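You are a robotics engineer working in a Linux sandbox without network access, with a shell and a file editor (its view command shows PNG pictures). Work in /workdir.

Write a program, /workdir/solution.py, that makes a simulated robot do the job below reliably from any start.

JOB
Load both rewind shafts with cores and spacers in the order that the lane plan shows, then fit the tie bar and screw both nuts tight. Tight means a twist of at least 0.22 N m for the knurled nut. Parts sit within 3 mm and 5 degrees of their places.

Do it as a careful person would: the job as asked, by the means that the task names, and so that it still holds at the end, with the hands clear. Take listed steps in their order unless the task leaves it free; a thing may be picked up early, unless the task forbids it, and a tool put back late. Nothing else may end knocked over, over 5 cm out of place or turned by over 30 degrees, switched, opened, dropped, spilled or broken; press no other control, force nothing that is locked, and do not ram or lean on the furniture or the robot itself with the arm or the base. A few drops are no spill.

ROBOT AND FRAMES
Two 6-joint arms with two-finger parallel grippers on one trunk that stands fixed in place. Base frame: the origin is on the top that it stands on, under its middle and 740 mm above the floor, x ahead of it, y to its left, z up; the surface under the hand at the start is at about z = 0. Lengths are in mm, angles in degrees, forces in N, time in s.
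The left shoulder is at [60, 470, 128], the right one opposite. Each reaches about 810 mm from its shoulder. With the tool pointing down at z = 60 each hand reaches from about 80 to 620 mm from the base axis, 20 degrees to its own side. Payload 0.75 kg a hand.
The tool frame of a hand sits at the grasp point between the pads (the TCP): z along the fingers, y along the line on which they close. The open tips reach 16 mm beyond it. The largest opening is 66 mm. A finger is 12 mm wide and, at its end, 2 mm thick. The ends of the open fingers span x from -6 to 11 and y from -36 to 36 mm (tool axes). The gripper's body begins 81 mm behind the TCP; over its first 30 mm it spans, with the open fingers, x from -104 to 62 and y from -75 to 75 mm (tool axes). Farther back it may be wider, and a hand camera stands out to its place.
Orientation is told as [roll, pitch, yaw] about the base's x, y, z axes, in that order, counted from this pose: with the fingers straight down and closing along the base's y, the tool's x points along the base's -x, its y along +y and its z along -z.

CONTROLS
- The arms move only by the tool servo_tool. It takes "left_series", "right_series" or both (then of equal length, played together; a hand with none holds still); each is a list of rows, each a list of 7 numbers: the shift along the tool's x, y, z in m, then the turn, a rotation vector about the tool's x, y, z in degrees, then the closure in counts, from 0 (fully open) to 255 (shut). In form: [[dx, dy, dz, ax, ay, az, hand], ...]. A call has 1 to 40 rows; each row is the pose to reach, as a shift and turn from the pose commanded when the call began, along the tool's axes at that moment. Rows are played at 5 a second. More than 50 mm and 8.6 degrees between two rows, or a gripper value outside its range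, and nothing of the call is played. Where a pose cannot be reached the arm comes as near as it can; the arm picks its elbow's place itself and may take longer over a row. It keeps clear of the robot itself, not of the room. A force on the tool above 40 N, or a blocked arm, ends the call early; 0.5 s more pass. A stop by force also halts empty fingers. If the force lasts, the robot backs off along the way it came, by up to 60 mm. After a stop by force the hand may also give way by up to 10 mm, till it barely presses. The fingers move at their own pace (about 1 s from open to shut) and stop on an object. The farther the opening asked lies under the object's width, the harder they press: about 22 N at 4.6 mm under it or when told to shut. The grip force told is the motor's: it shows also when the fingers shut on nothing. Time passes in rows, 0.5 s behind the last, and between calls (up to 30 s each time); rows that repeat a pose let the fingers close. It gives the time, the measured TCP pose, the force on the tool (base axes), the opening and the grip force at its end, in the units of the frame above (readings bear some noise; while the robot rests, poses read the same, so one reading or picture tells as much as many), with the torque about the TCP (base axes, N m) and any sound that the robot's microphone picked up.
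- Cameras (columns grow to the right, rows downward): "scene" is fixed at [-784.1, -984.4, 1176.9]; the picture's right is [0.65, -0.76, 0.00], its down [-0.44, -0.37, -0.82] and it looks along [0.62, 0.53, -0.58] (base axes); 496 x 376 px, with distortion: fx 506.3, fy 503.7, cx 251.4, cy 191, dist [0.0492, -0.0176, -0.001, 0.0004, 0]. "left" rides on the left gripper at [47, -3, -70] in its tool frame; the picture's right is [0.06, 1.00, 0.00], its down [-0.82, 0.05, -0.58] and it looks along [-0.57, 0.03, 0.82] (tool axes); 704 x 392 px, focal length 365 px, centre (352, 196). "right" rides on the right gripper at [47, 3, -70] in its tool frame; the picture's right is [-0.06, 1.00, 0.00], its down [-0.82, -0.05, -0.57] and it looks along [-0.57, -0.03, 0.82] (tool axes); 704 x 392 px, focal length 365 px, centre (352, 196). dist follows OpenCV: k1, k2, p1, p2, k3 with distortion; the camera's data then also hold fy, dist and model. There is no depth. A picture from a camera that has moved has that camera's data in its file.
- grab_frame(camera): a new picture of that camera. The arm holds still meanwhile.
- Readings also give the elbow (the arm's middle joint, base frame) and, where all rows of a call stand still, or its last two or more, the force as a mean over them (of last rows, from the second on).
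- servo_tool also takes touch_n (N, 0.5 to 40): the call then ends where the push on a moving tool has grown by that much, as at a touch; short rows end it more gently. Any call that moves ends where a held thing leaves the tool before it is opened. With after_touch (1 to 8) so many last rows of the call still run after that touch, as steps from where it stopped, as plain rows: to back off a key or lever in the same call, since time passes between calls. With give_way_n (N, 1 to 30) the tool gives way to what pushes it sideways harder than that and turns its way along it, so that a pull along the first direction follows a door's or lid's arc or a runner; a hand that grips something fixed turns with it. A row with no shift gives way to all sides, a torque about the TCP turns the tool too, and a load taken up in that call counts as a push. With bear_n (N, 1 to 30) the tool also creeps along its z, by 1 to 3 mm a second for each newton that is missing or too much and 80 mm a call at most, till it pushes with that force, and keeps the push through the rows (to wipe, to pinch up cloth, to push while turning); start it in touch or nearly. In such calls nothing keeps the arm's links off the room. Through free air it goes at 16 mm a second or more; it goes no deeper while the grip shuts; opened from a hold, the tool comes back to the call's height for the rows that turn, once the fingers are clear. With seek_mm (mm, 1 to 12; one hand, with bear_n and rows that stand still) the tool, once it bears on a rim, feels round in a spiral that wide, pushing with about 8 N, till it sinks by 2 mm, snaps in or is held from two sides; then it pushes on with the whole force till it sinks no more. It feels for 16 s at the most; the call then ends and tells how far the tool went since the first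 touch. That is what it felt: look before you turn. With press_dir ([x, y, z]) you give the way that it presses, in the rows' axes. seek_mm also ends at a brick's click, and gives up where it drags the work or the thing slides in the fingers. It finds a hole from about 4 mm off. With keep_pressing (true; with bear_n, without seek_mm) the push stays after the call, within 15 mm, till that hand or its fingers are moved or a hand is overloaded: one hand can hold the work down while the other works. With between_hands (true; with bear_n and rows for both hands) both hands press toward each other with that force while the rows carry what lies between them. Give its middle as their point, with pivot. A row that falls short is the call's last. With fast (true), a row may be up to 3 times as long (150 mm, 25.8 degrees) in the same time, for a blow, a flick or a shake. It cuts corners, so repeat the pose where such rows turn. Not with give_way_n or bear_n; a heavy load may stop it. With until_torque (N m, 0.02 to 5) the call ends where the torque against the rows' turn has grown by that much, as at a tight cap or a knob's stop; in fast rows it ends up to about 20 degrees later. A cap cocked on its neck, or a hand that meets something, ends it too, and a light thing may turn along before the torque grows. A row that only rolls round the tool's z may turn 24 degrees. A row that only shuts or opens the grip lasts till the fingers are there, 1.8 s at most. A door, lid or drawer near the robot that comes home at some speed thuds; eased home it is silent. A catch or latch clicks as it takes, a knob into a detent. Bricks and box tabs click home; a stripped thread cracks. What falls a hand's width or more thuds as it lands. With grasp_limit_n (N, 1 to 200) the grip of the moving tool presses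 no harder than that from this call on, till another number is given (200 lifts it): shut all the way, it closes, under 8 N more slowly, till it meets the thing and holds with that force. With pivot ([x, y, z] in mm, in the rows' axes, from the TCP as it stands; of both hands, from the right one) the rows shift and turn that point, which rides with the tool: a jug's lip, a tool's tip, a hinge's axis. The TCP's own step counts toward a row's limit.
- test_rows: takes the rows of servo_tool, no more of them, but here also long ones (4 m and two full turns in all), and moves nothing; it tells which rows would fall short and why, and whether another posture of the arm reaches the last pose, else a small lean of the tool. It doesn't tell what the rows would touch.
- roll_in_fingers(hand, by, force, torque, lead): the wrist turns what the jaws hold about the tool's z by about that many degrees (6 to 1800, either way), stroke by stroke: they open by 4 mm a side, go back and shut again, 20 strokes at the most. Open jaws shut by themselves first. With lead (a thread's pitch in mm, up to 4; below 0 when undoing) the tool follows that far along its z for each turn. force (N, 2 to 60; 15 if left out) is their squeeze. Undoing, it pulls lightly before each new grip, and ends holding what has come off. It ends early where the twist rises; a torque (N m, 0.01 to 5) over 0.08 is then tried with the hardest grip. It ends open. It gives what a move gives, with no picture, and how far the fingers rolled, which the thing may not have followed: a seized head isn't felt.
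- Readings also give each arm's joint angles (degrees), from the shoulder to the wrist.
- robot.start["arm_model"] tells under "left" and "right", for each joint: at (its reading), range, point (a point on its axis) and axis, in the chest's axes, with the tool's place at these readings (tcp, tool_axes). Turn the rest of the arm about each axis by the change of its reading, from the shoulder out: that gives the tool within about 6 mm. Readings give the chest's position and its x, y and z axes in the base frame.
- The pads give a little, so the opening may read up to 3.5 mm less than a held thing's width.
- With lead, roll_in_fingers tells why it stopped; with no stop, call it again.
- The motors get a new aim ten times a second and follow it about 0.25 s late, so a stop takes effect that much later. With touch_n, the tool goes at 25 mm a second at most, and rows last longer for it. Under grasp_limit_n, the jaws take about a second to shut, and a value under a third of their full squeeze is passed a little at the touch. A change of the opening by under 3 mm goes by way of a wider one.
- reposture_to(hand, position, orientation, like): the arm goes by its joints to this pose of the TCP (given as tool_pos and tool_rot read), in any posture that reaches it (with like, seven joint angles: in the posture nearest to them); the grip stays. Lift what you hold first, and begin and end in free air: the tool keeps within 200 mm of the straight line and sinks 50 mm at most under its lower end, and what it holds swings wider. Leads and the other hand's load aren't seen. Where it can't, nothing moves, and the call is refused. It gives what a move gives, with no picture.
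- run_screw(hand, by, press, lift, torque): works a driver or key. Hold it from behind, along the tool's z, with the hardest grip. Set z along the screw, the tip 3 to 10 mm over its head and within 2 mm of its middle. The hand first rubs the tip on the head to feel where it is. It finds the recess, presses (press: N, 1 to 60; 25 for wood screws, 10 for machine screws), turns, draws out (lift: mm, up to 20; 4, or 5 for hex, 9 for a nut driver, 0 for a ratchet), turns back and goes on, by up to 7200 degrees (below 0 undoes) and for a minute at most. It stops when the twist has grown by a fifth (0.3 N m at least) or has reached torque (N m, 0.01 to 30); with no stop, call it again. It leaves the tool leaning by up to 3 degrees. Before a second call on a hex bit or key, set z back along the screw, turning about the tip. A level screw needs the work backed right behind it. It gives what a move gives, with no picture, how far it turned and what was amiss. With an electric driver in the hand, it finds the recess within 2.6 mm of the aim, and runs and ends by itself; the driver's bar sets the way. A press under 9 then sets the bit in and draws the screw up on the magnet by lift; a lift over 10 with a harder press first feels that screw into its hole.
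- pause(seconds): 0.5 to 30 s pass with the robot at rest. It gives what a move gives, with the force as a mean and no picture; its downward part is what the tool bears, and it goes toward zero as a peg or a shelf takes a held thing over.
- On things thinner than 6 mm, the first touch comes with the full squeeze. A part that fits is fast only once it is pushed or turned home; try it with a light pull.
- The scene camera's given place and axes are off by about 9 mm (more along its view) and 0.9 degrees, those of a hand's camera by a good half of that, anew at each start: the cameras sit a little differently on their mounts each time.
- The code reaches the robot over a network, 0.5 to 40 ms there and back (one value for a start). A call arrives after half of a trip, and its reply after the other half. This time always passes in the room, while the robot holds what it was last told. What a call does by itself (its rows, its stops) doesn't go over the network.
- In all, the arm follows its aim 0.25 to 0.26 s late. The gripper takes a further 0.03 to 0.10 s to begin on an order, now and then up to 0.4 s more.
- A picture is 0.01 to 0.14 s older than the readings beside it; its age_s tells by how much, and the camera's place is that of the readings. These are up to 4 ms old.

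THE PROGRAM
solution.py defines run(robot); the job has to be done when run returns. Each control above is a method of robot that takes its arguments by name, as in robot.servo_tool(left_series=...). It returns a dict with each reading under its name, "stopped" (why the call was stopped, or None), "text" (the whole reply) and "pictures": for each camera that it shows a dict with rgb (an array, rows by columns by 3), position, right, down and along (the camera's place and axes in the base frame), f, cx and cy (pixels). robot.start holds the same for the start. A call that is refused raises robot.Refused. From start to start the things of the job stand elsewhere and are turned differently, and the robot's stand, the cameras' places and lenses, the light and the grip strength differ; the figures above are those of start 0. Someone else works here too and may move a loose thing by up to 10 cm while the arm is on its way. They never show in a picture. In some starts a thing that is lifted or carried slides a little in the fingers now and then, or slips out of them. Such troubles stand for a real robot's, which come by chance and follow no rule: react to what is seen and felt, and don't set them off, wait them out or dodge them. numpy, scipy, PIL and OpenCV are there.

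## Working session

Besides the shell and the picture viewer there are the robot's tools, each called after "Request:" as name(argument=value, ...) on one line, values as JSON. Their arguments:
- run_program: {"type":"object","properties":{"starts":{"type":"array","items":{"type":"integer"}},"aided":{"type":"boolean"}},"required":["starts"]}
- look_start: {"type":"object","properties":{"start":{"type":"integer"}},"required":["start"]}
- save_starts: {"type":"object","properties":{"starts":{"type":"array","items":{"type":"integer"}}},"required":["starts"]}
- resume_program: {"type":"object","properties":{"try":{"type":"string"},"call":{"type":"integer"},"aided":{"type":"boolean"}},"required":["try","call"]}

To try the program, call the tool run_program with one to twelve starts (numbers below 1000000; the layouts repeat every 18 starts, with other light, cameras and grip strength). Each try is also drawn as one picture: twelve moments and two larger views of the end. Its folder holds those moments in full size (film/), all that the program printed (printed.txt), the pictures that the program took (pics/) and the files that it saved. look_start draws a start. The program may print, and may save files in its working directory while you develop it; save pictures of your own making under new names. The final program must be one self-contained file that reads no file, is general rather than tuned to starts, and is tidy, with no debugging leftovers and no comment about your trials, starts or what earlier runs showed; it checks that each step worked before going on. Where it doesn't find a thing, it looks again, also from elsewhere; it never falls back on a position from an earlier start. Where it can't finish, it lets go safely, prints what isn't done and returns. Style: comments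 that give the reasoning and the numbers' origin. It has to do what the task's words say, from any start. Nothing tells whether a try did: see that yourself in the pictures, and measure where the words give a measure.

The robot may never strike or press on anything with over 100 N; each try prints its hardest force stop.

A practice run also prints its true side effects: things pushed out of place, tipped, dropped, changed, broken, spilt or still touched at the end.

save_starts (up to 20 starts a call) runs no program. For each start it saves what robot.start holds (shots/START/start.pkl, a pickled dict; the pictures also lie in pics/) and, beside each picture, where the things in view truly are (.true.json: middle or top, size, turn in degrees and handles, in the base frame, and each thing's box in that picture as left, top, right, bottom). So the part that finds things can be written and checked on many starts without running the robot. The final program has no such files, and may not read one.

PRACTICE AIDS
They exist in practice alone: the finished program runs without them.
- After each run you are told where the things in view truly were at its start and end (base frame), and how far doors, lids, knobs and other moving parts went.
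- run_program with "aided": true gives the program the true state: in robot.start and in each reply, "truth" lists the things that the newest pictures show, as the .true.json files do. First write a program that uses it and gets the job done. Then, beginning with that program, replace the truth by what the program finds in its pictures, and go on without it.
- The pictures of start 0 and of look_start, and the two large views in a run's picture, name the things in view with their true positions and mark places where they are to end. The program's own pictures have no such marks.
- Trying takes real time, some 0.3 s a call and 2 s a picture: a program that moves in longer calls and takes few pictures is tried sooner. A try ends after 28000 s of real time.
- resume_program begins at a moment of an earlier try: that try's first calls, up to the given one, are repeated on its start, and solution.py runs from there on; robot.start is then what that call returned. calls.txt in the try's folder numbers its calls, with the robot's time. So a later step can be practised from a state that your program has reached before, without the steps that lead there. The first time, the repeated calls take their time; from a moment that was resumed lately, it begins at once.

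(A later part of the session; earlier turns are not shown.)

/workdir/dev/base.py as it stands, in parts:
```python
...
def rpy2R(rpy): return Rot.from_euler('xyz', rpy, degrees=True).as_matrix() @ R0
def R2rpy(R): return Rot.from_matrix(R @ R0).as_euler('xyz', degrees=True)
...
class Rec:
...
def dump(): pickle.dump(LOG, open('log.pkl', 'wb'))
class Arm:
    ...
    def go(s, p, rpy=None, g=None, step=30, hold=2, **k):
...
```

Request:
run_program(starts=[0], aided=true)

```text
start 0: the program ran to its end; ended at 42 s after 35 calls; force stops 0; side effects: none; picture: runs/003_start0/film.png
truly, at the start (base frame, mm): narrow core middle [250.0, 264.0, 8.0], turned -79.0 degrees; narrow spacer middle [281.0, -30.0, 8.0], turned 132.0 degrees; medium spacer middle [279.0, -164.0, 11.0], turned -82.0 degrees; medium core middle [407.0, 259.0, 11.0], turned 80.0 degrees; narrow core middle [125.0, 123.0, 8.0], turned 129.0 degrees; narrow spacer middle [503.0, -9.0, 8.0], turned 95.0 degrees; wide spacer middle [315.0, -354.0, 15.0], turned 66.0 degrees; wide core middle [383.0, 159.0, 15.0], turned 114.0 degrees; medium core middle [235.0, -266.0, 11.0], turned 131.0 degrees; medium spacer middle [494.0, 123.0, 11.0], turned -104.0 degrees; tie bar middle [162.0, -95.0, 6.0], turned -126.0 degrees; knurled nut middle [276.0, 102.0, 9.0], turned 149.0 degrees; knurled nut middle [415.0, -228.0, 9.0], turned -171.0 degrees; lane plan middle [646.0, -340.0, 133.0], turned -96.0 degrees
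truly, at the end (base frame, mm): narrow core middle [250.0, 264.0, 8.0], turned -79.0 degrees; narrow spacer middle [281.0, -30.0, 8.0], turned 132.0 degrees; medium spacer middle [279.0, -164.0, 11.0], turned -82.0 degrees; medium core middle [407.0, 259.0, 11.0], turned 80.0 degrees; narrow core middle [125.0, 123.0, 8.0], turned 129.0 degrees; narrow spacer middle [503.0, -9.0, 8.0], turned 95.0 degrees; wide spacer middle [315.0, -354.0, 15.0], turned 66.0 degrees; wide core middle [383.0, 159.0, 15.0], turned 114.0 degrees; medium core middle [235.0, -266.0, 11.0], turned 131.0 degrees; medium spacer middle [494.0, 123.0, 11.0], turned -104.0 degrees; tie bar middle [162.0, -95.0, 6.0], turned -126.0 degrees; knurled nut middle [276.0, 102.0, 9.0], turned 149.0 degrees; knurled nut middle [415.0, -228.0, 9.0], turned -171.0 degrees; leaflet middle [664.0, 234.0, 133.0], turned -90.0 degrees; lane plan middle [646.0, -340.0, 133.0], turned -96.0 degrees
1] F [3.8, 5.6, 0.4] gap 66.0 None []
{'stopped': None, 'text': 'right hand would fall short: row 2 (row 2: joint 5 at its end (1 is at the shoulder); short by 514.0 mm and 0.0 degrees; no clear posture reaches the last pose from here)', 'right hand would fall short': 'row 2 (row 2: joint 5 at its end (1 is at the shoulder); short by 514.0 mm and 0.0 degrees; no clear posture reaches the last pose from here)', 'truth': [{'name': 'narrow core', 'centre': [250.0, 264.0, 8.0], 'size': [47.0, 47.0, 15.0], 'yaw': -79.0, 'tilt': 0, 'foot_top_z': [0.0, 15.0]}, {'name': 'narrow spacer', 'centre': [281.0, -30.0, 8.0], 'size': [52.0, 52.0, 15.0], 'yaw': 132.0, 'tilt': 0, 'foot_top_z': [0.0, 15.0]}, {'name': 'medium spacer', 'centre': [279.0, -164.0, 11.0], 'size': [52.0, 52.0, 22.0], 'yaw': -82.0, 'tilt': 0, 'foot_top_z': [0.0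, 22.0]}, {'name': 'medium core', 'centre': [407.0, 259.0, 11.0], 'size': [47.0, 47.0, 22.0], 'yaw': 80.0, 'tilt': 0, 'foot_top_z': [0.0, 22.0]}, {'name': 'narrow core', 'centre': [125.0, 123.0, 8.0], 'size': [47.0, 47.0, 15.0], 'yaw': 129.0, 'tilt': 0, 'foot_top_z': [0.0, 15.0]}, {'name': 'narrow spacer', 'centre': [503.0, -9.0, 8.0], 'size': [52.0, 52.0, 15.0], 'yaw': 95.0, 'tilt': 0, 'foot_top_z': [0.0, 15.0]}, {'name': 'wide spacer', 'centre': [315.0, -354.0, 15.0], 'size': [52.0, 52.0, 30.0], 'yaw': 66.0, 'tilt': 0, 'foot_top_z': [0.0, 30.0]}, {'name': 'wide core', 'centre': [383.0, 159.0, 15.0], 'size': [47.0, 47.0, 30.0], 'yaw': 114.0, 'tilt': 0, 'foot_top_z': [0.0, 30.0]}, {'name': 'medium core', 'centre': [235.0, -266.0, 11.0], 'size': [47.0, 47.0, 22.0], 'yaw': 131.0, 'tilt': 0, 'foot_top_z': [0.0, 22.0]}, {'name': 'medium spacer', 'centre': [494.0, 123.0, 11.0], 'size': [52.0, 52.0, 22.0], 'yaw': -104.0, 'tilt': 0, 'foot_top_z': [0.0, 22.0]}, {'name': 'tie bar', 'centre': [162.0, -95.0, 6.0], 'size': [168.0, 34.0, 12.0], 'yaw': -126.0, 'tilt': 0, 'foot_top_z': [0.0, 12.0]}, {'name': 'knurled nut', 'centre': [276.0, 102.0, 9.0], 'size': [36.0, 36.0, 17.0], 'yaw': 149.0, 'tilt': 0, 'foot_top_z': [0.0, 17.0]}, {'name': 'knurled nut', 'centre': [415.0, -228.0, 9.0], 'size': [36.0, 36.0, 17.0], 'yaw': -171.0, 'tilt': 0, 'foot_top_z': [0.0, 17.0]}, {'name': 'leaflet', 'centre': [664.0, 234.0, 133.0], 'size': [420.0, 193.0, 265.0], 'yaw': -90.0, 'tilt': 0, 'foot_top_z': [0.0, 265.0]}, {'name': 'lane plan', 'centre': [646.0, -340.0, 133.0], 'size': [360.0, 193.0, 265.0], 'yaw': -96.0, 'tilt': 0, 'foot_top_z': [0.0, 265.0]}], 'pictures': {}}
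```

```bash
cd /workdir; ls -R runs/003_start0 | head -80; cut -c1-260 runs/003_start0/printed.txt; head -20 runs/003_start0/calls.txt | cut -c1-200
```

```text
runs/003_start0:
calls.txt
film
film.png
log.pkl
pics
printed.txt
solution.py

runs/003_start0/film:
00_0s.png
01_7s.png
02_7s.png
03_14s.png
04_21s.png
05_21s.png
06_27s.png
07_27s.png
08_33s.png
09_40s.png
10_40s.png
11_42s.png

runs/003_start0/pics:
000_left.json
000_left.png
000_right.json
000_right.png
000_scene.json
000_scene.png
002_left.json
002_left.png
004_right.json
004_right.png
007_right.json
007_right.png
009_right.json
009_right.png
011_right.json
011_right.png
014_right.json
014_right.png
016_right.json
016_right.png
018_right.json
018_right.png
021_right.json
021_right.png
040_right.json
040_right.png
/workdir/runs/003_start0 ['.link', 'solution.py', 'printed.txt', 'pics'] ['Refused', 'start']
left t 2.0 cmd [330. 200. 280.] [  0. -25.   0.] err [-0.2 -3.1 -5.7] [ 0.5  0.7 -0. ] F [4.0, -7.4, 4.4] gap 66.0 None []
time_s: 2.0
left_tool_pos: [329.8, 196.9, 274.3]
left_tool_rot: [0.6, -24.3, -0.3]
left_force: [4.0, -7.4, 4.4]
left_mean force: [3.98, -6.21, 3.33]
left_moment: [0.12, 0.22, 0.05]
left_finger_gap: 66.0
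left_grip_force: 0.1
left_joint angles: [55.7, -4.9, 0.0, 90.2, -20.4, 81.4, 56.2]
left_elbow: [79.0, 442.1, 432.0]
right_tool_pos: [317.7, -157.2, 278.5]
right_tool_rot: [-0.5, 0.4, 0.1]
right_force: [-3.1, -3.9, -5.3]
right_mean force: [-3.08, -4.15, -3.91]
right_moment: [0.2, -0.1, 0.02]
right_finger_gap: 66.0
right_grip_force: 0.0
right_joint angles: [50.5, 10.9, 0.0, 66.2, 0.0, 103.6, 50.4]
right_elbow: [132.9, -381.0, 410.9]
left joints allow a turn about the tool's z of: [230.0, -110.0]
chest position: [-0.0, 0.1, 128.0]
chest axes: [[1.0, 0.0, 0.0], [0.0, 1.0, 0.0], [0.0, 0.0, 1.0]]
dict_keys(['stopped', 'text', 'time_s', 'left_tool_pos', 'left_tool_rot', 'left_force', 'left_mean force', 'left_moment', 'left_finger_gap', 'left_grip_force', 'left_joint angles', 'left_elbow', 'right_tool_pos', 'right_tool_rot', 'right_force', 'right_mean fo
taken
dict_keys(['stopped', 'text', 'taken', 'truth', 'pictures'])
right t 4.2 cmd [ 350. -330.  250.] [  0. -30.   0.] err [-0.3  0.6 -1.4] [ 0.5  0.7 -0. ] F [4.9, 4.1, 4.1] gap 66.0 None []
right t 6.9 cmd [ 350. -330.  250.] [  0. -30.   0.] err [-0.1 -0.7 -1.5] [ 0.3  0.5 -0. ] F [2.6, 1.6, 0.5] gap 0.0 None []
right t 9.3 cmd [ 350. -330.  250.] [  0. -30.   0.] err [ 0.  -1.1 -1.4] [ 0.3  0.4 -0.1] F [3.4, 2.9, 0.2] gap 32.8 None []
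right t 11.9 cmd [ 300. -330.  250.] [ 0.  0. 45.] err [-2.  -2.3 -0.2] [ 0.6 -0.1 -0.1] F [-4.7, -2.5, -4.2] gap 66.0 None []
right t 14.1 cmd [ 280. -180.  200.] [ 0.  0. 45.] err [-3.4 -4.5  1.7] [ 0.   0.1 -0. ] F [-4.1, -6.0, -3.1] gap 66.0 None []
right t 16.4 cmd [300. -80. 180.] [0. 0. 0.] err [ 0.8 -1.8  2.3] [ 0.1 -0.1  0.2] F [-5.1, -8.8, -4.1] gap 66.0 None []
right t 17.8 cmd [330. -70. 180.] [0. 0. 0.] err [-1.7  0.1  2. ] [ 0.1 -0.1  0.2] F [-7.2, -9.9, -5.6] gap 66.0 None []
right t 21.4 cmd [ 370. -110.  180.] [ 0.  0. 90.] err [ 0.7  2.8 -7.3] [-0.7  0.6 -0.1] F [5.0, 5.5, 0.3] gap 66.0 None []
right t 22.6 cmd [ 372. -110.  180.] [ 0.  0. 90.] err [-0.7  2.1 -7.2] [-0.7  0.6 -0.1] F [1.1, 2.2, -1.3] gap 66.0 None []
right t 23.7 cmd [ 374. -110.  180.] [ 0.  0. 90.] err [-1.1  0.5 -7.1] [-0.7  0.6 -0.1] F [0.0, -1.2, -3.1] gap 66.0 None []
right t 24.9 cmd [ 376. -110.  180.] [ 0.  0. 90.] err [-1.5  0.1 -4.9] [-0.5  0.5 -0.1] F [-5.0, -5.1, -4.4] gap 66.0 None []
right t 26.0 cmd [ 374. -110.  180.] [ 0.  0. 90.] err [ 0.7  0.2 -4.6] [-0.5  0.5 -0.1] F [2.1, 3.0, 0.8] gap 66.0 None []
right t 27.1 cmd [ 372. -110.  180.] [ 0.  0. 90.] err [ 2.3  0.4 -4.6] [-0.5  0.5 -0. ] F [4.4, 5.1, 1.9] gap 66.0 None []
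right t 28.3 cmd [ 370. -110.  180.] [ 0.  0. 90.] err [ 1.9  0.2 -7.5] [-0.8  0.8 -0. ] F [7.7, 7.8, 2.4] gap 66.0 None []
right t 29.4 cmd [ 370. -110.  182.] [ 0.  0. 90.] err [ 1.6  0.  -9.3] [-0.8  0.8 -0. ] F [-0.3, -1.1, -3.0] gap 66.0 None []
right t 30.5 cmd [ 370. -110.  184.] [ 0.  0. 90.] err [  1.1  -0.3 -10.1] [-1.   0.9 -0. ] F [-2.0, -3.1, -4.4] gap 66.0 None []
right t 31.7 cmd [ 370. -110.  186.] [ 0.  0. 90.] err [  1.2   0.  -10.1] [-0.9  0.8 -0. ] F [-2.8, -2.5, -4.4] gap 66.0 None []
right t 32.8 cmd [ 370. -110.  184.] [ 0.  0. 90.] err [ 1.2  0.1 -7.8] [-0.9  0.8 -0. ] F [4.2, 3.8, 2.2] gap 66.0 None []
right t 34.0 cmd [ 370. -110.  182.] [ 0.  0. 90.] err [ 1.7  0.9 -5.8] [-0.6  0.6 -0. ] F [7.6, 6.5, 2.2] gap 66.0 None []
right t 35.1 cmd [ 370. -110.  180.] [ 0.  0. 90.] err [ 1.9  0.6 -7. ] [-0.7  0.7 -0. ] F [6.0, 7.9, 3.7] gap 66.0 None []
time_s: 37.6
left_tool_pos: [329.3, 199.0, 277.0]
left_tool_rot: [0.2, -24.7, -0.1]
left_force: [1.0, -2.4, -0.2]
left_mean force: [1.19, -1.82, 0.07]
left_moment: [0.0, 0.03, 0.0]
left_finger_gap: 66.0
left_grip_force: 0.1
left_joint angles: [55.6, -5.5, 0.0, 90.6, -20.5, 81.2, 56.2]
left_elbow: [76.9, 445.2, 432.0]
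right_tool_pos: [371.6, -109.5, 172.9]
right_tool_rot: [0.7, 0.7, 90.0]
right_force: [6.4, 6.3, 1.9]
right_mean force: [6.15, 6.82, 2.81]
right_moment: [-0.17, 0.07, 0.03]
right_finger_gap: 66.0
right_grip_force: 0.1
right_joint angles: [49.2, 24.8, 0.0, 65.8, 0.0, 90.4, -40.9]
right_elbow: [178.0, -334.0, 375.9]
chest position: [-0.0, 0.1, 128.0]
chest axes: [[1.0, 0.0, 0.0], [0.0, 1.0, 0.0], [0.0, 0.0, 1.0]]
right t 40.0 cmd [ 280. -180.  200.] [ 0.  0. 45.] err [ 1.9  1.4 -4.3] [-0.7  0.6  0.2] F [5.4, 6.7, 2.9] gap 66.0 None []
right t 42.1 cmd [ 280. -160.  120.] [  0. -40.  50.] err [ 0.7  0.3 -1.9] [-0.4  0.3 -0.1] F [3.8, 5.6, 0.4] gap 66.0 None []
{'stopped': None, 'text': 'right hand would fall short: row 2 (row 2: joint 5 at its end (1 is at the shoulder); short by 514.0 mm and 0.0 degrees; no clear posture reaches the last pose from here)', 'right hand would fall short': 'row 2 (row 2: joint 5 at its
1 2.0 s servo_tool
2 2.0 s grab_frame
3 4.2 s servo_tool
4 4.2 s grab_frame
5 6.9 s servo_tool
6 7.0 s grab_frame
7 9.3 s servo_tool
8 9.3 s grab_frame
9 11.9 s servo_tool
10 11.9 s grab_frame
11 14.1 s servo_tool
12 14.1 s grab_frame
13 16.4 s servo_tool
14 16.5 s grab_frame
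15 17.8 s servo_tool
16 17.9 s grab_frame
17 21.4 s servo_tool
18 21.4 s grab_frame
19 22.6 s servo_tool
20 23.7 s servo_tool
```

```bash
cd /workdir && cat > dev/m.py <<'EOF'
#!/usr/bin/env python3
"""m.py out cols scale files...  -> montage"""
import sys, numpy as np, cv2, os
out, cols, sc = sys.argv[1], int(sys.argv[2]), float(sys.argv[3])
ims=[]
for f in sys.argv[4:]:
    rot = f.endswith('@'); f=f.rstrip('@')
    im=cv2.imread(f)
    if rot: im=im[::-1,::-1].copy()
    im=cv2.resize(im,None,fx=sc,fy=sc,interpolation=cv2.INTER_CUBIC if sc>1 else cv2.INTER_AREA)
    cv2.putText(im,os.path.basename(f)[:-4],(3,12),0,0.45,(0,255,255),1)
    ims.append(im)
h=max(i.shape[0] for i in ims); w=max(i.shape[1] for i in ims)
ims=[np.pad(i,((0,h-i.shape[0]+2),(0,w-i.shape[1]+2),(0,0))) for i in ims]
while len(ims)%cols: ims.append(np.zeros_like(ims[0]))
cv2.imwrite('/workdir/pics/'+out+'.png',np.vstack([np.hstack(ims[i:i+cols]) for i in range(0,len(ims),cols)]))
EOF
chmod +x dev/m.py; cd runs/003_start0/pics; ../../../dev/m.py a 1 1.8 002_left.png@ 004_right.png@;  ../../../dev/m.py b 2 1 007_right.png 009_right.png 011_right.png 014_right.png 016_right.png 018_right.png 021_right.png 040_right.png
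```

```text
(no output)
```

View /workdir/pics/a.png

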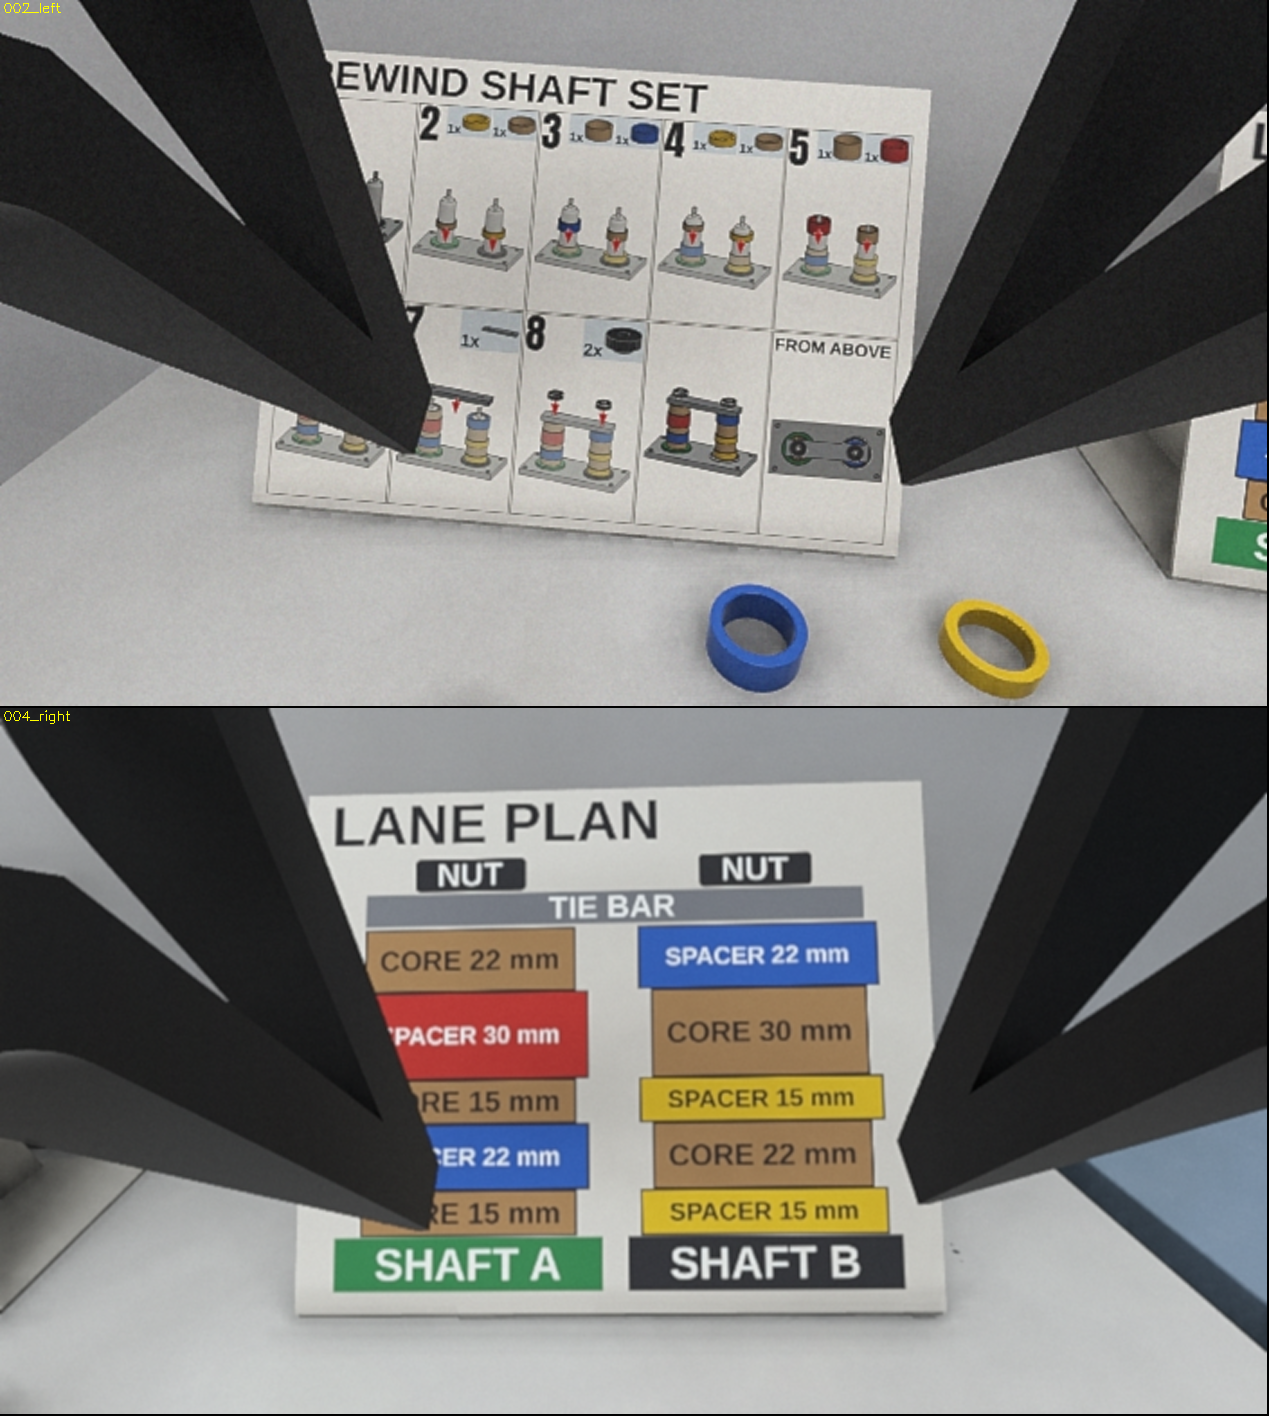

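View /workdir/pics/b.png

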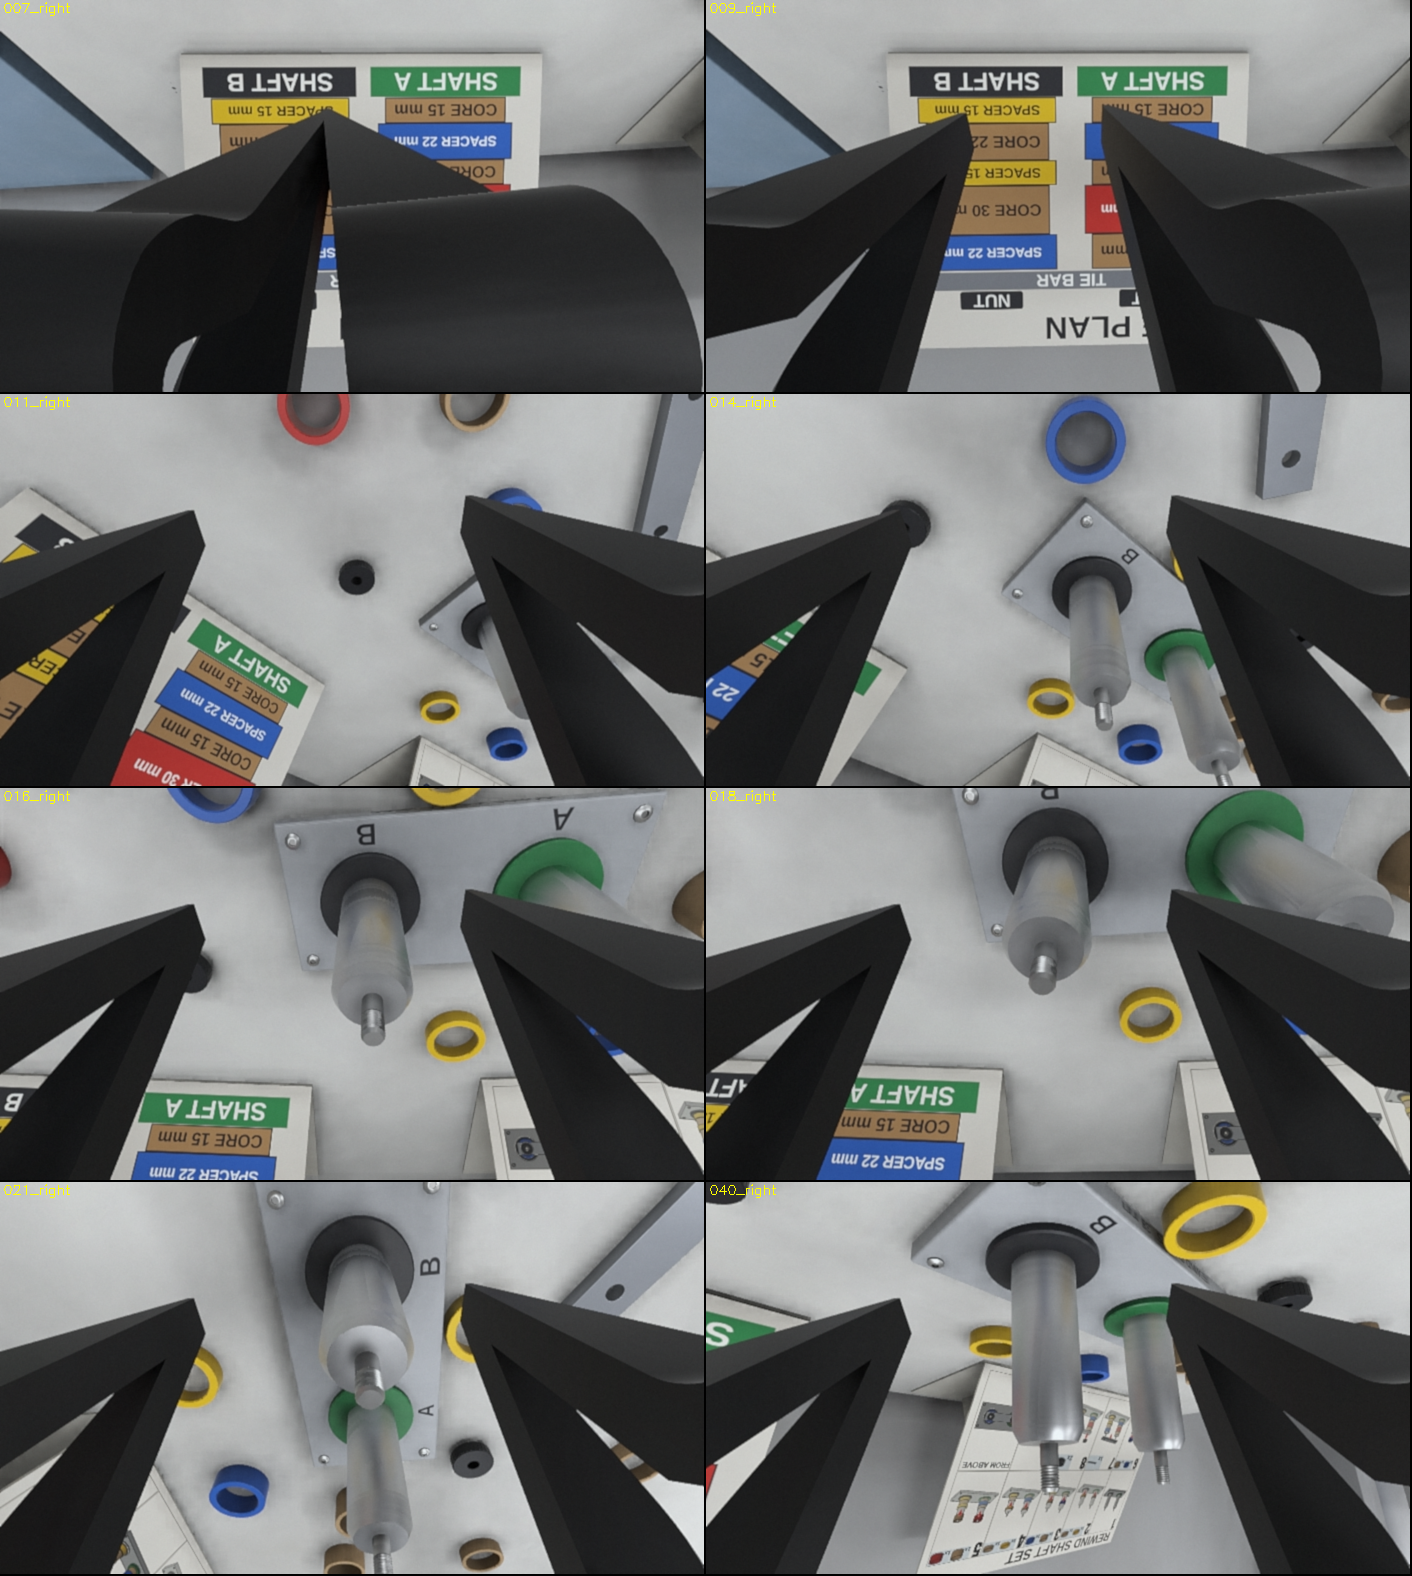

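```bash
cd /workdir && cat dev/base.py > solution.py; cat >> solution.py <<'EOF'
import io, contextlib
def run(robot):
    robot = Rec(robot)
    rng = np.random.default_rng(int(robot.start['left_tool_pos'][0]*10))
    t0=time.time()
    try:
      with contextlib.redirect_stdout(open('out.txt','w')):
        L = Arm(robot, 'left'); R = Arm(robot, 'right')
        L.go([330, 500, 280], [0, 0, 0]); R.go([330, -500, 280], [0, 0, 0])
        for A, sg in ((L, 1), (R, -1)):
            for i in range(26):
                while True:
                    p = np.array([rng.uniform(150, 440), sg * rng.uniform(-110, 330), rng.uniform(190, 300)])
                    tgt = np.array([rng.uniform(250, 400), sg*rng.uniform(-100, 200)])
                    yaw = np.degrees(np.arctan2(*(tgt - p[:2])[::-1]))
                    az = np.degrees(np.arctan2(p[1] - sg * 470, p[0] - 60))
                    rr = np.hypot(p[1] - sg * 470, p[0] - 60)
                    if abs(yaw - az) < 130 and 260 < rr < 620 and np.hypot(*p[:2])>220: break
                Rt = Rot.from_rotvec([*rng.normal(0, 5, 2), 0], degrees=True).as_matrix() @ rpy2R([0, 0, yaw])
                if abs(yaw - R2rpy(A.R)[2]) > 150: A.go((A.p + p) / 2, [0, 0, (yaw + R2rpy(A.R)[2]) / 2])
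                A.go(p, Rt); robot.grab_frame(camera=A.side)
                if i % 9 == 0:
                    for k in (1, -1):
                        A.go(p + k * np.array([10, 10, 10]), Rot.from_rotvec([6*k, 6*k, 6*k], degrees=True).as_matrix() @ Rt)
                        A.go(p, Rt); robot.grab_frame(camera=A.side)
            A.go([300, sg * 250, 280], [0, 0, -sg*45])
            A.go([330, sg * 500, 200], [0, 0, 0]); robot.grab_frame(camera=A.side)
            for g in (60, 120, 255):
                A.go(A.p, g=g, hold=5); robot.grab_frame(camera=A.side)
    finally:
        dump(); print('real', time.time()-t0)
EOF
```

```text
(no output)
```

Request:
run_program(starts=[0,7,14,17], aided=true)

```text
start 0: the program ran to its end; ended at 223 s after 164 calls; force stops 0; side effects: none; picture: runs/004_start0/film.png
truly, at the start (base frame, mm): narrow core middle [250.0, 264.0, 8.0], turned -79.0 degrees; narrow spacer middle [281.0, -30.0, 8.0], turned 132.0 degrees; medium spacer middle [279.0, -164.0, 11.0], turned -82.0 degrees; medium core middle [407.0, 259.0, 11.0], turned 80.0 degrees; narrow core middle [125.0, 123.0, 8.0], turned 129.0 degrees; narrow spacer middle [503.0, -9.0, 8.0], turned 95.0 degrees; wide spacer middle [315.0, -354.0, 15.0], turned 66.0 degrees; wide core middle [383.0, 159.0, 15.0], turned 114.0 degrees; medium core middle [235.0, -266.0, 11.0], turned 131.0 degrees; medium spacer middle [494.0, 123.0, 11.0], turned -104.0 degrees; tie bar middle [162.0, -95.0, 6.0], turned -126.0 degrees; knurled nut middle [276.0, 102.0, 9.0], turned 149.0 degrees; knurled nut middle [415.0, -228.0, 9.0], turned -171.0 degrees; lane plan middle [646.0, -340.0, 133.0], turned -96.0 degrees
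truly, at the end (base frame, mm): narrow core middle [250.0, 264.0, 8.0], turned -79.0 degrees; narrow spacer middle [281.0, -30.0, 8.0], turned 132.0 degrees; medium spacer middle [279.0, -164.0, 11.0], turned -82.0 degrees; medium core middle [407.0, 259.0, 11.0], turned 80.0 degrees; narrow core middle [125.0, 123.0, 8.0], turned 129.0 degrees; narrow spacer middle [503.0, -9.0, 8.0], turned 95.0 degrees; wide spacer middle [315.0, -354.0, 15.0], turned 66.0 degrees; wide core middle [383.0, 159.0, 15.0], turned 114.0 degrees; medium core middle [235.0, -266.0, 11.0], turned 131.0 degrees; medium spacer middle [494.0, 123.0, 11.0], turned -104.0 degrees; tie bar middle [162.0, -95.0, 6.0], turned -126.0 degrees; knurled nut middle [276.0, 102.0, 9.0], turned 149.0 degrees; knurled nut middle [415.0, -228.0, 9.0], turned -171.0 degrees; lane plan middle [646.0, -340.0, 133.0], turned -96.0 degrees; leaflet middle [664.0, 234.0, 133.0], turned -90.0 degrees
real 202.50825929641724

start 7: the program ran to its end; ended at 194 s after 161 calls; force stops 0; side effects: none; picture: runs/004_start7/film.png
truly, at the start (base frame, mm): narrow core middle [269.0, 84.0, 8.0], turned -53.0 degrees; narrow spacer middle [401.0, -337.0, 8.0], turned 109.0 degrees; medium spacer middle [180.0, 86.0, 11.0], turned 138.0 degrees; medium core middle [493.0, 343.0, 11.0], turned -145.0 degrees; narrow core middle [310.0, 259.0, 8.0], turned -56.0 degrees; narrow spacer middle [356.0, -215.0, 8.0], turned 125.0 degrees; wide spacer middle [132.0, -296.0, 15.0], turned -59.0 degrees; wide core middle [445.0, 161.0, 15.0], turned 63.0 degrees; medium core middle [222.0, -386.0, 11.0], turned -80.0 degrees; medium spacer middle [497.0, 52.0, 11.0], turned -111.0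 degrees; tie bar middle [185.0, -77.0, 6.0], turned 117.0 degrees; knurled nut middle [215.0, 257.0, 9.0], turned 79.0 degrees; knurled nut middle [456.0, -254.0, 9.0], turned 122.0 degrees; lane plan middle [667.0, -258.0, 133.0], turned -90.0 degrees; leaflet middle [663.0, 159.0, 133.0], turned -92.0 degrees
truly, at the end (base frame, mm): narrow core middle [269.0, 84.0, 8.0], turned -53.0 degrees; narrow spacer middle [401.0, -337.0, 8.0], turned 109.0 degrees; medium spacer middle [180.0, 86.0, 11.0], turned 138.0 degrees; medium core middle [493.0, 343.0, 11.0], turned -145.0 degrees; narrow core middle [310.0, 259.0, 8.0], turned -56.0 degrees; narrow spacer middle [356.0, -215.0, 8.0], turned 125.0 degrees; wide core middle [445.0, 161.0, 15.0], turned 63.0 degrees; medium core middle [222.0, -386.0, 11.0], turned -80.0 degrees; medium spacer middle [497.0, 52.0, 11.0], turned -111.0 degrees; tie bar middle [185.0, -77.0, 6.0], turned 117.0 degrees; knurled nut middle [215.0, 257.0, 9.0], turned 79.0 degrees; knurled nut middle [456.0, -254.0, 9.0], turned 122.0 degrees
real 183.20109868049622

start 14: the program ran to its end; ended at 213 s after 160 calls; force stops 0; side effects: none; picture: runs/004_start14/film.png
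truly, at the start (base frame, mm): narrow core middle [139.0, 140.0, 8.0], turned 90.0 degrees; narrow spacer middle [434.0, -315.0, 8.0], turned -49.0 degrees; medium spacer middle [118.0, -136.0, 11.0], turned 88.0 degrees; medium core middle [278.0, 218.0, 11.0], turned -12.0 degrees; narrow core middle [356.0, 226.0, 8.0], turned 82.0 degrees; narrow spacer middle [327.0, -342.0, 8.0], turned 160.0 degrees; wide spacer middle [485.0, 34.0, 15.0], turned 119.0 degrees; wide core middle [164.0, 288.0, 15.0], turned 84.0 degrees; medium core middle [101.0, 37.0, 11.0], turned -65.0 degrees; medium spacer middle [464.0, -92.0, 11.0], turned 163.0 degrees; tie bar middle [246.0, 10.0, 6.0], turned 83.0 degrees; knurled nut middle [377.0, 312.0, 9.0], turned -134.0 degrees; knurled nut middle [362.0, -165.0, 9.0], turned 13.0 degrees; lane plan middle [637.0, -262.0, 133.0], turned -95.0 degrees; leaflet middle [651.0, 235.0, 133.0], turned -94.0 degrees
truly, at the end (base frame, mm): narrow core middle [139.0, 140.0, 8.0], turned 90.0 degrees; narrow spacer middle [434.0, -315.0, 8.0], turned -49.0 degrees; medium spacer middle [118.0, -136.0, 11.0], turned 88.0 degrees; medium core middle [278.0, 218.0, 11.0], turned -12.0 degrees; narrow core middle [356.0, 226.0, 8.0], turned 82.0 degrees; narrow spacer middle [327.0, -342.0, 8.0], turned 160.0 degrees; wide spacer middle [485.0, 34.0, 15.0], turned 119.0 degrees; wide core middle [164.0, 288.0, 15.0], turned 84.0 degrees; medium core middle [101.0, 37.0, 11.0], turned -65.0 degrees; medium spacer middle [464.0, -92.0, 11.0], turned 163.0 degrees; tie bar middle [246.0, 10.0, 6.0], turned 83.0 degrees; knurled nut middle [377.0, 312.0, 9.0], turned -134.0 degrees; knurled nut middle [362.0, -165.0, 9.0], turned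 13.0 degrees
real 191.64835000038147

start 17: the program ran to its end; ended at 237 s after 166 calls; force stops 1, the hardest at 55 N; side effects: shafts leaflet is still touched; picture: runs/004_start17/film.png
truly, at the start (base frame, mm): narrow core middle [122.0, 119.0, 8.0], turned 107.0 degrees; narrow spacer middle [359.0, -330.0, 8.0], turned -55.0 degrees; medium spacer middle [94.0, -76.0, 11.0], turned -57.0 degrees; medium core middle [291.0, 372.0, 11.0], turned 74.0 degrees; narrow core middle [424.0, -11.0, 8.0], turned 62.0 degrees; narrow spacer middle [190.0, -182.0, 8.0], turned 167.0 degrees; wide spacer middle [328.0, -150.0, 15.0], turned -156.0 degrees; wide core middle [218.0, 254.0, 15.0], turned -5.0 degrees; medium core middle [436.0, -114.0, 11.0], turned -78.0 degrees; medium spacer middle [344.0, 201.0, 11.0], turned -146.0 degrees; tie bar middle [204.0, 81.0, 6.0], turned 86.0 degrees; knurled nut middle [144.0, 229.0, 9.0], turned -27.0 degrees; knurled nut middle [406.0, -234.0, 9.0], turned 50.0 degrees; leaflet middle [578.0, 280.0, 133.0], turned -82.0 degrees; lane plan middle [611.0, -214.0, 133.0], turned -91.0 degrees
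truly, at the end (base frame, mm): narrow core middle [122.0, 119.0, 8.0], turned 107.0 degrees; narrow spacer middle [359.0, -330.0, 8.0], turned -55.0 degrees; medium spacer middle [94.0, -76.0, 11.0], turned -57.0 degrees; medium core middle [291.0, 372.0, 11.0], turned 74.0 degrees; narrow core middle [424.0, -11.0, 8.0], turned 62.0 degrees; narrow spacer middle [190.0, -182.0, 8.0], turned 167.0 degrees; wide spacer middle [328.0, -150.0, 15.0], turned -156.0 degrees; wide core middle [218.0, 254.0, 15.0], turned -5.0 degrees; medium core middle [436.0, -114.0, 11.0], turned -78.0 degrees; medium spacer middle [344.0, 201.0, 11.0], turned -146.0 degrees; tie bar middle [204.0, 81.0, 6.0], turned 86.0 degrees; knurled nut middle [144.0, 229.0, 9.0], turned -27.0 degrees; knurled nut middle [406.0, -234.0, 9.0], turned 50.0 degrees; leaflet middle [654.0, 273.0, 133.0], turned -90.0 degrees
real 243.42408347129822
```

```bash
cd /workdir; grep -v None runs/004_start17/out.txt | cut -c1-400; python3 - <<'EOF'
import glob,subprocess
fs=[]
for s in (7,14,17):
    l=sorted(glob.glob(f'runs/004_start{s}/pics/*_left.png')); r=sorted(glob.glob(f'runs/004_start{s}/pics/*_right.png'))
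    fs+=[l[6],r[7]]
fs+=[l[-4],l[-1]]
subprocess.run(['dev/m.py','a','2','1']+fs)
EOF
```

```text
left t 117.0 cmd [330. 500. 200.] [0. 0. 0.] err [ 237.4  -95.  -111.7] [-17.8  -5.5 -40. ] F [0.1, -0.3, 8.2] gap 64.1 stopped in row 9 (left hand): the force on the tool passed its limit at 55 N (the readings are from after the stop); the commanded pose is now the measured one []
```

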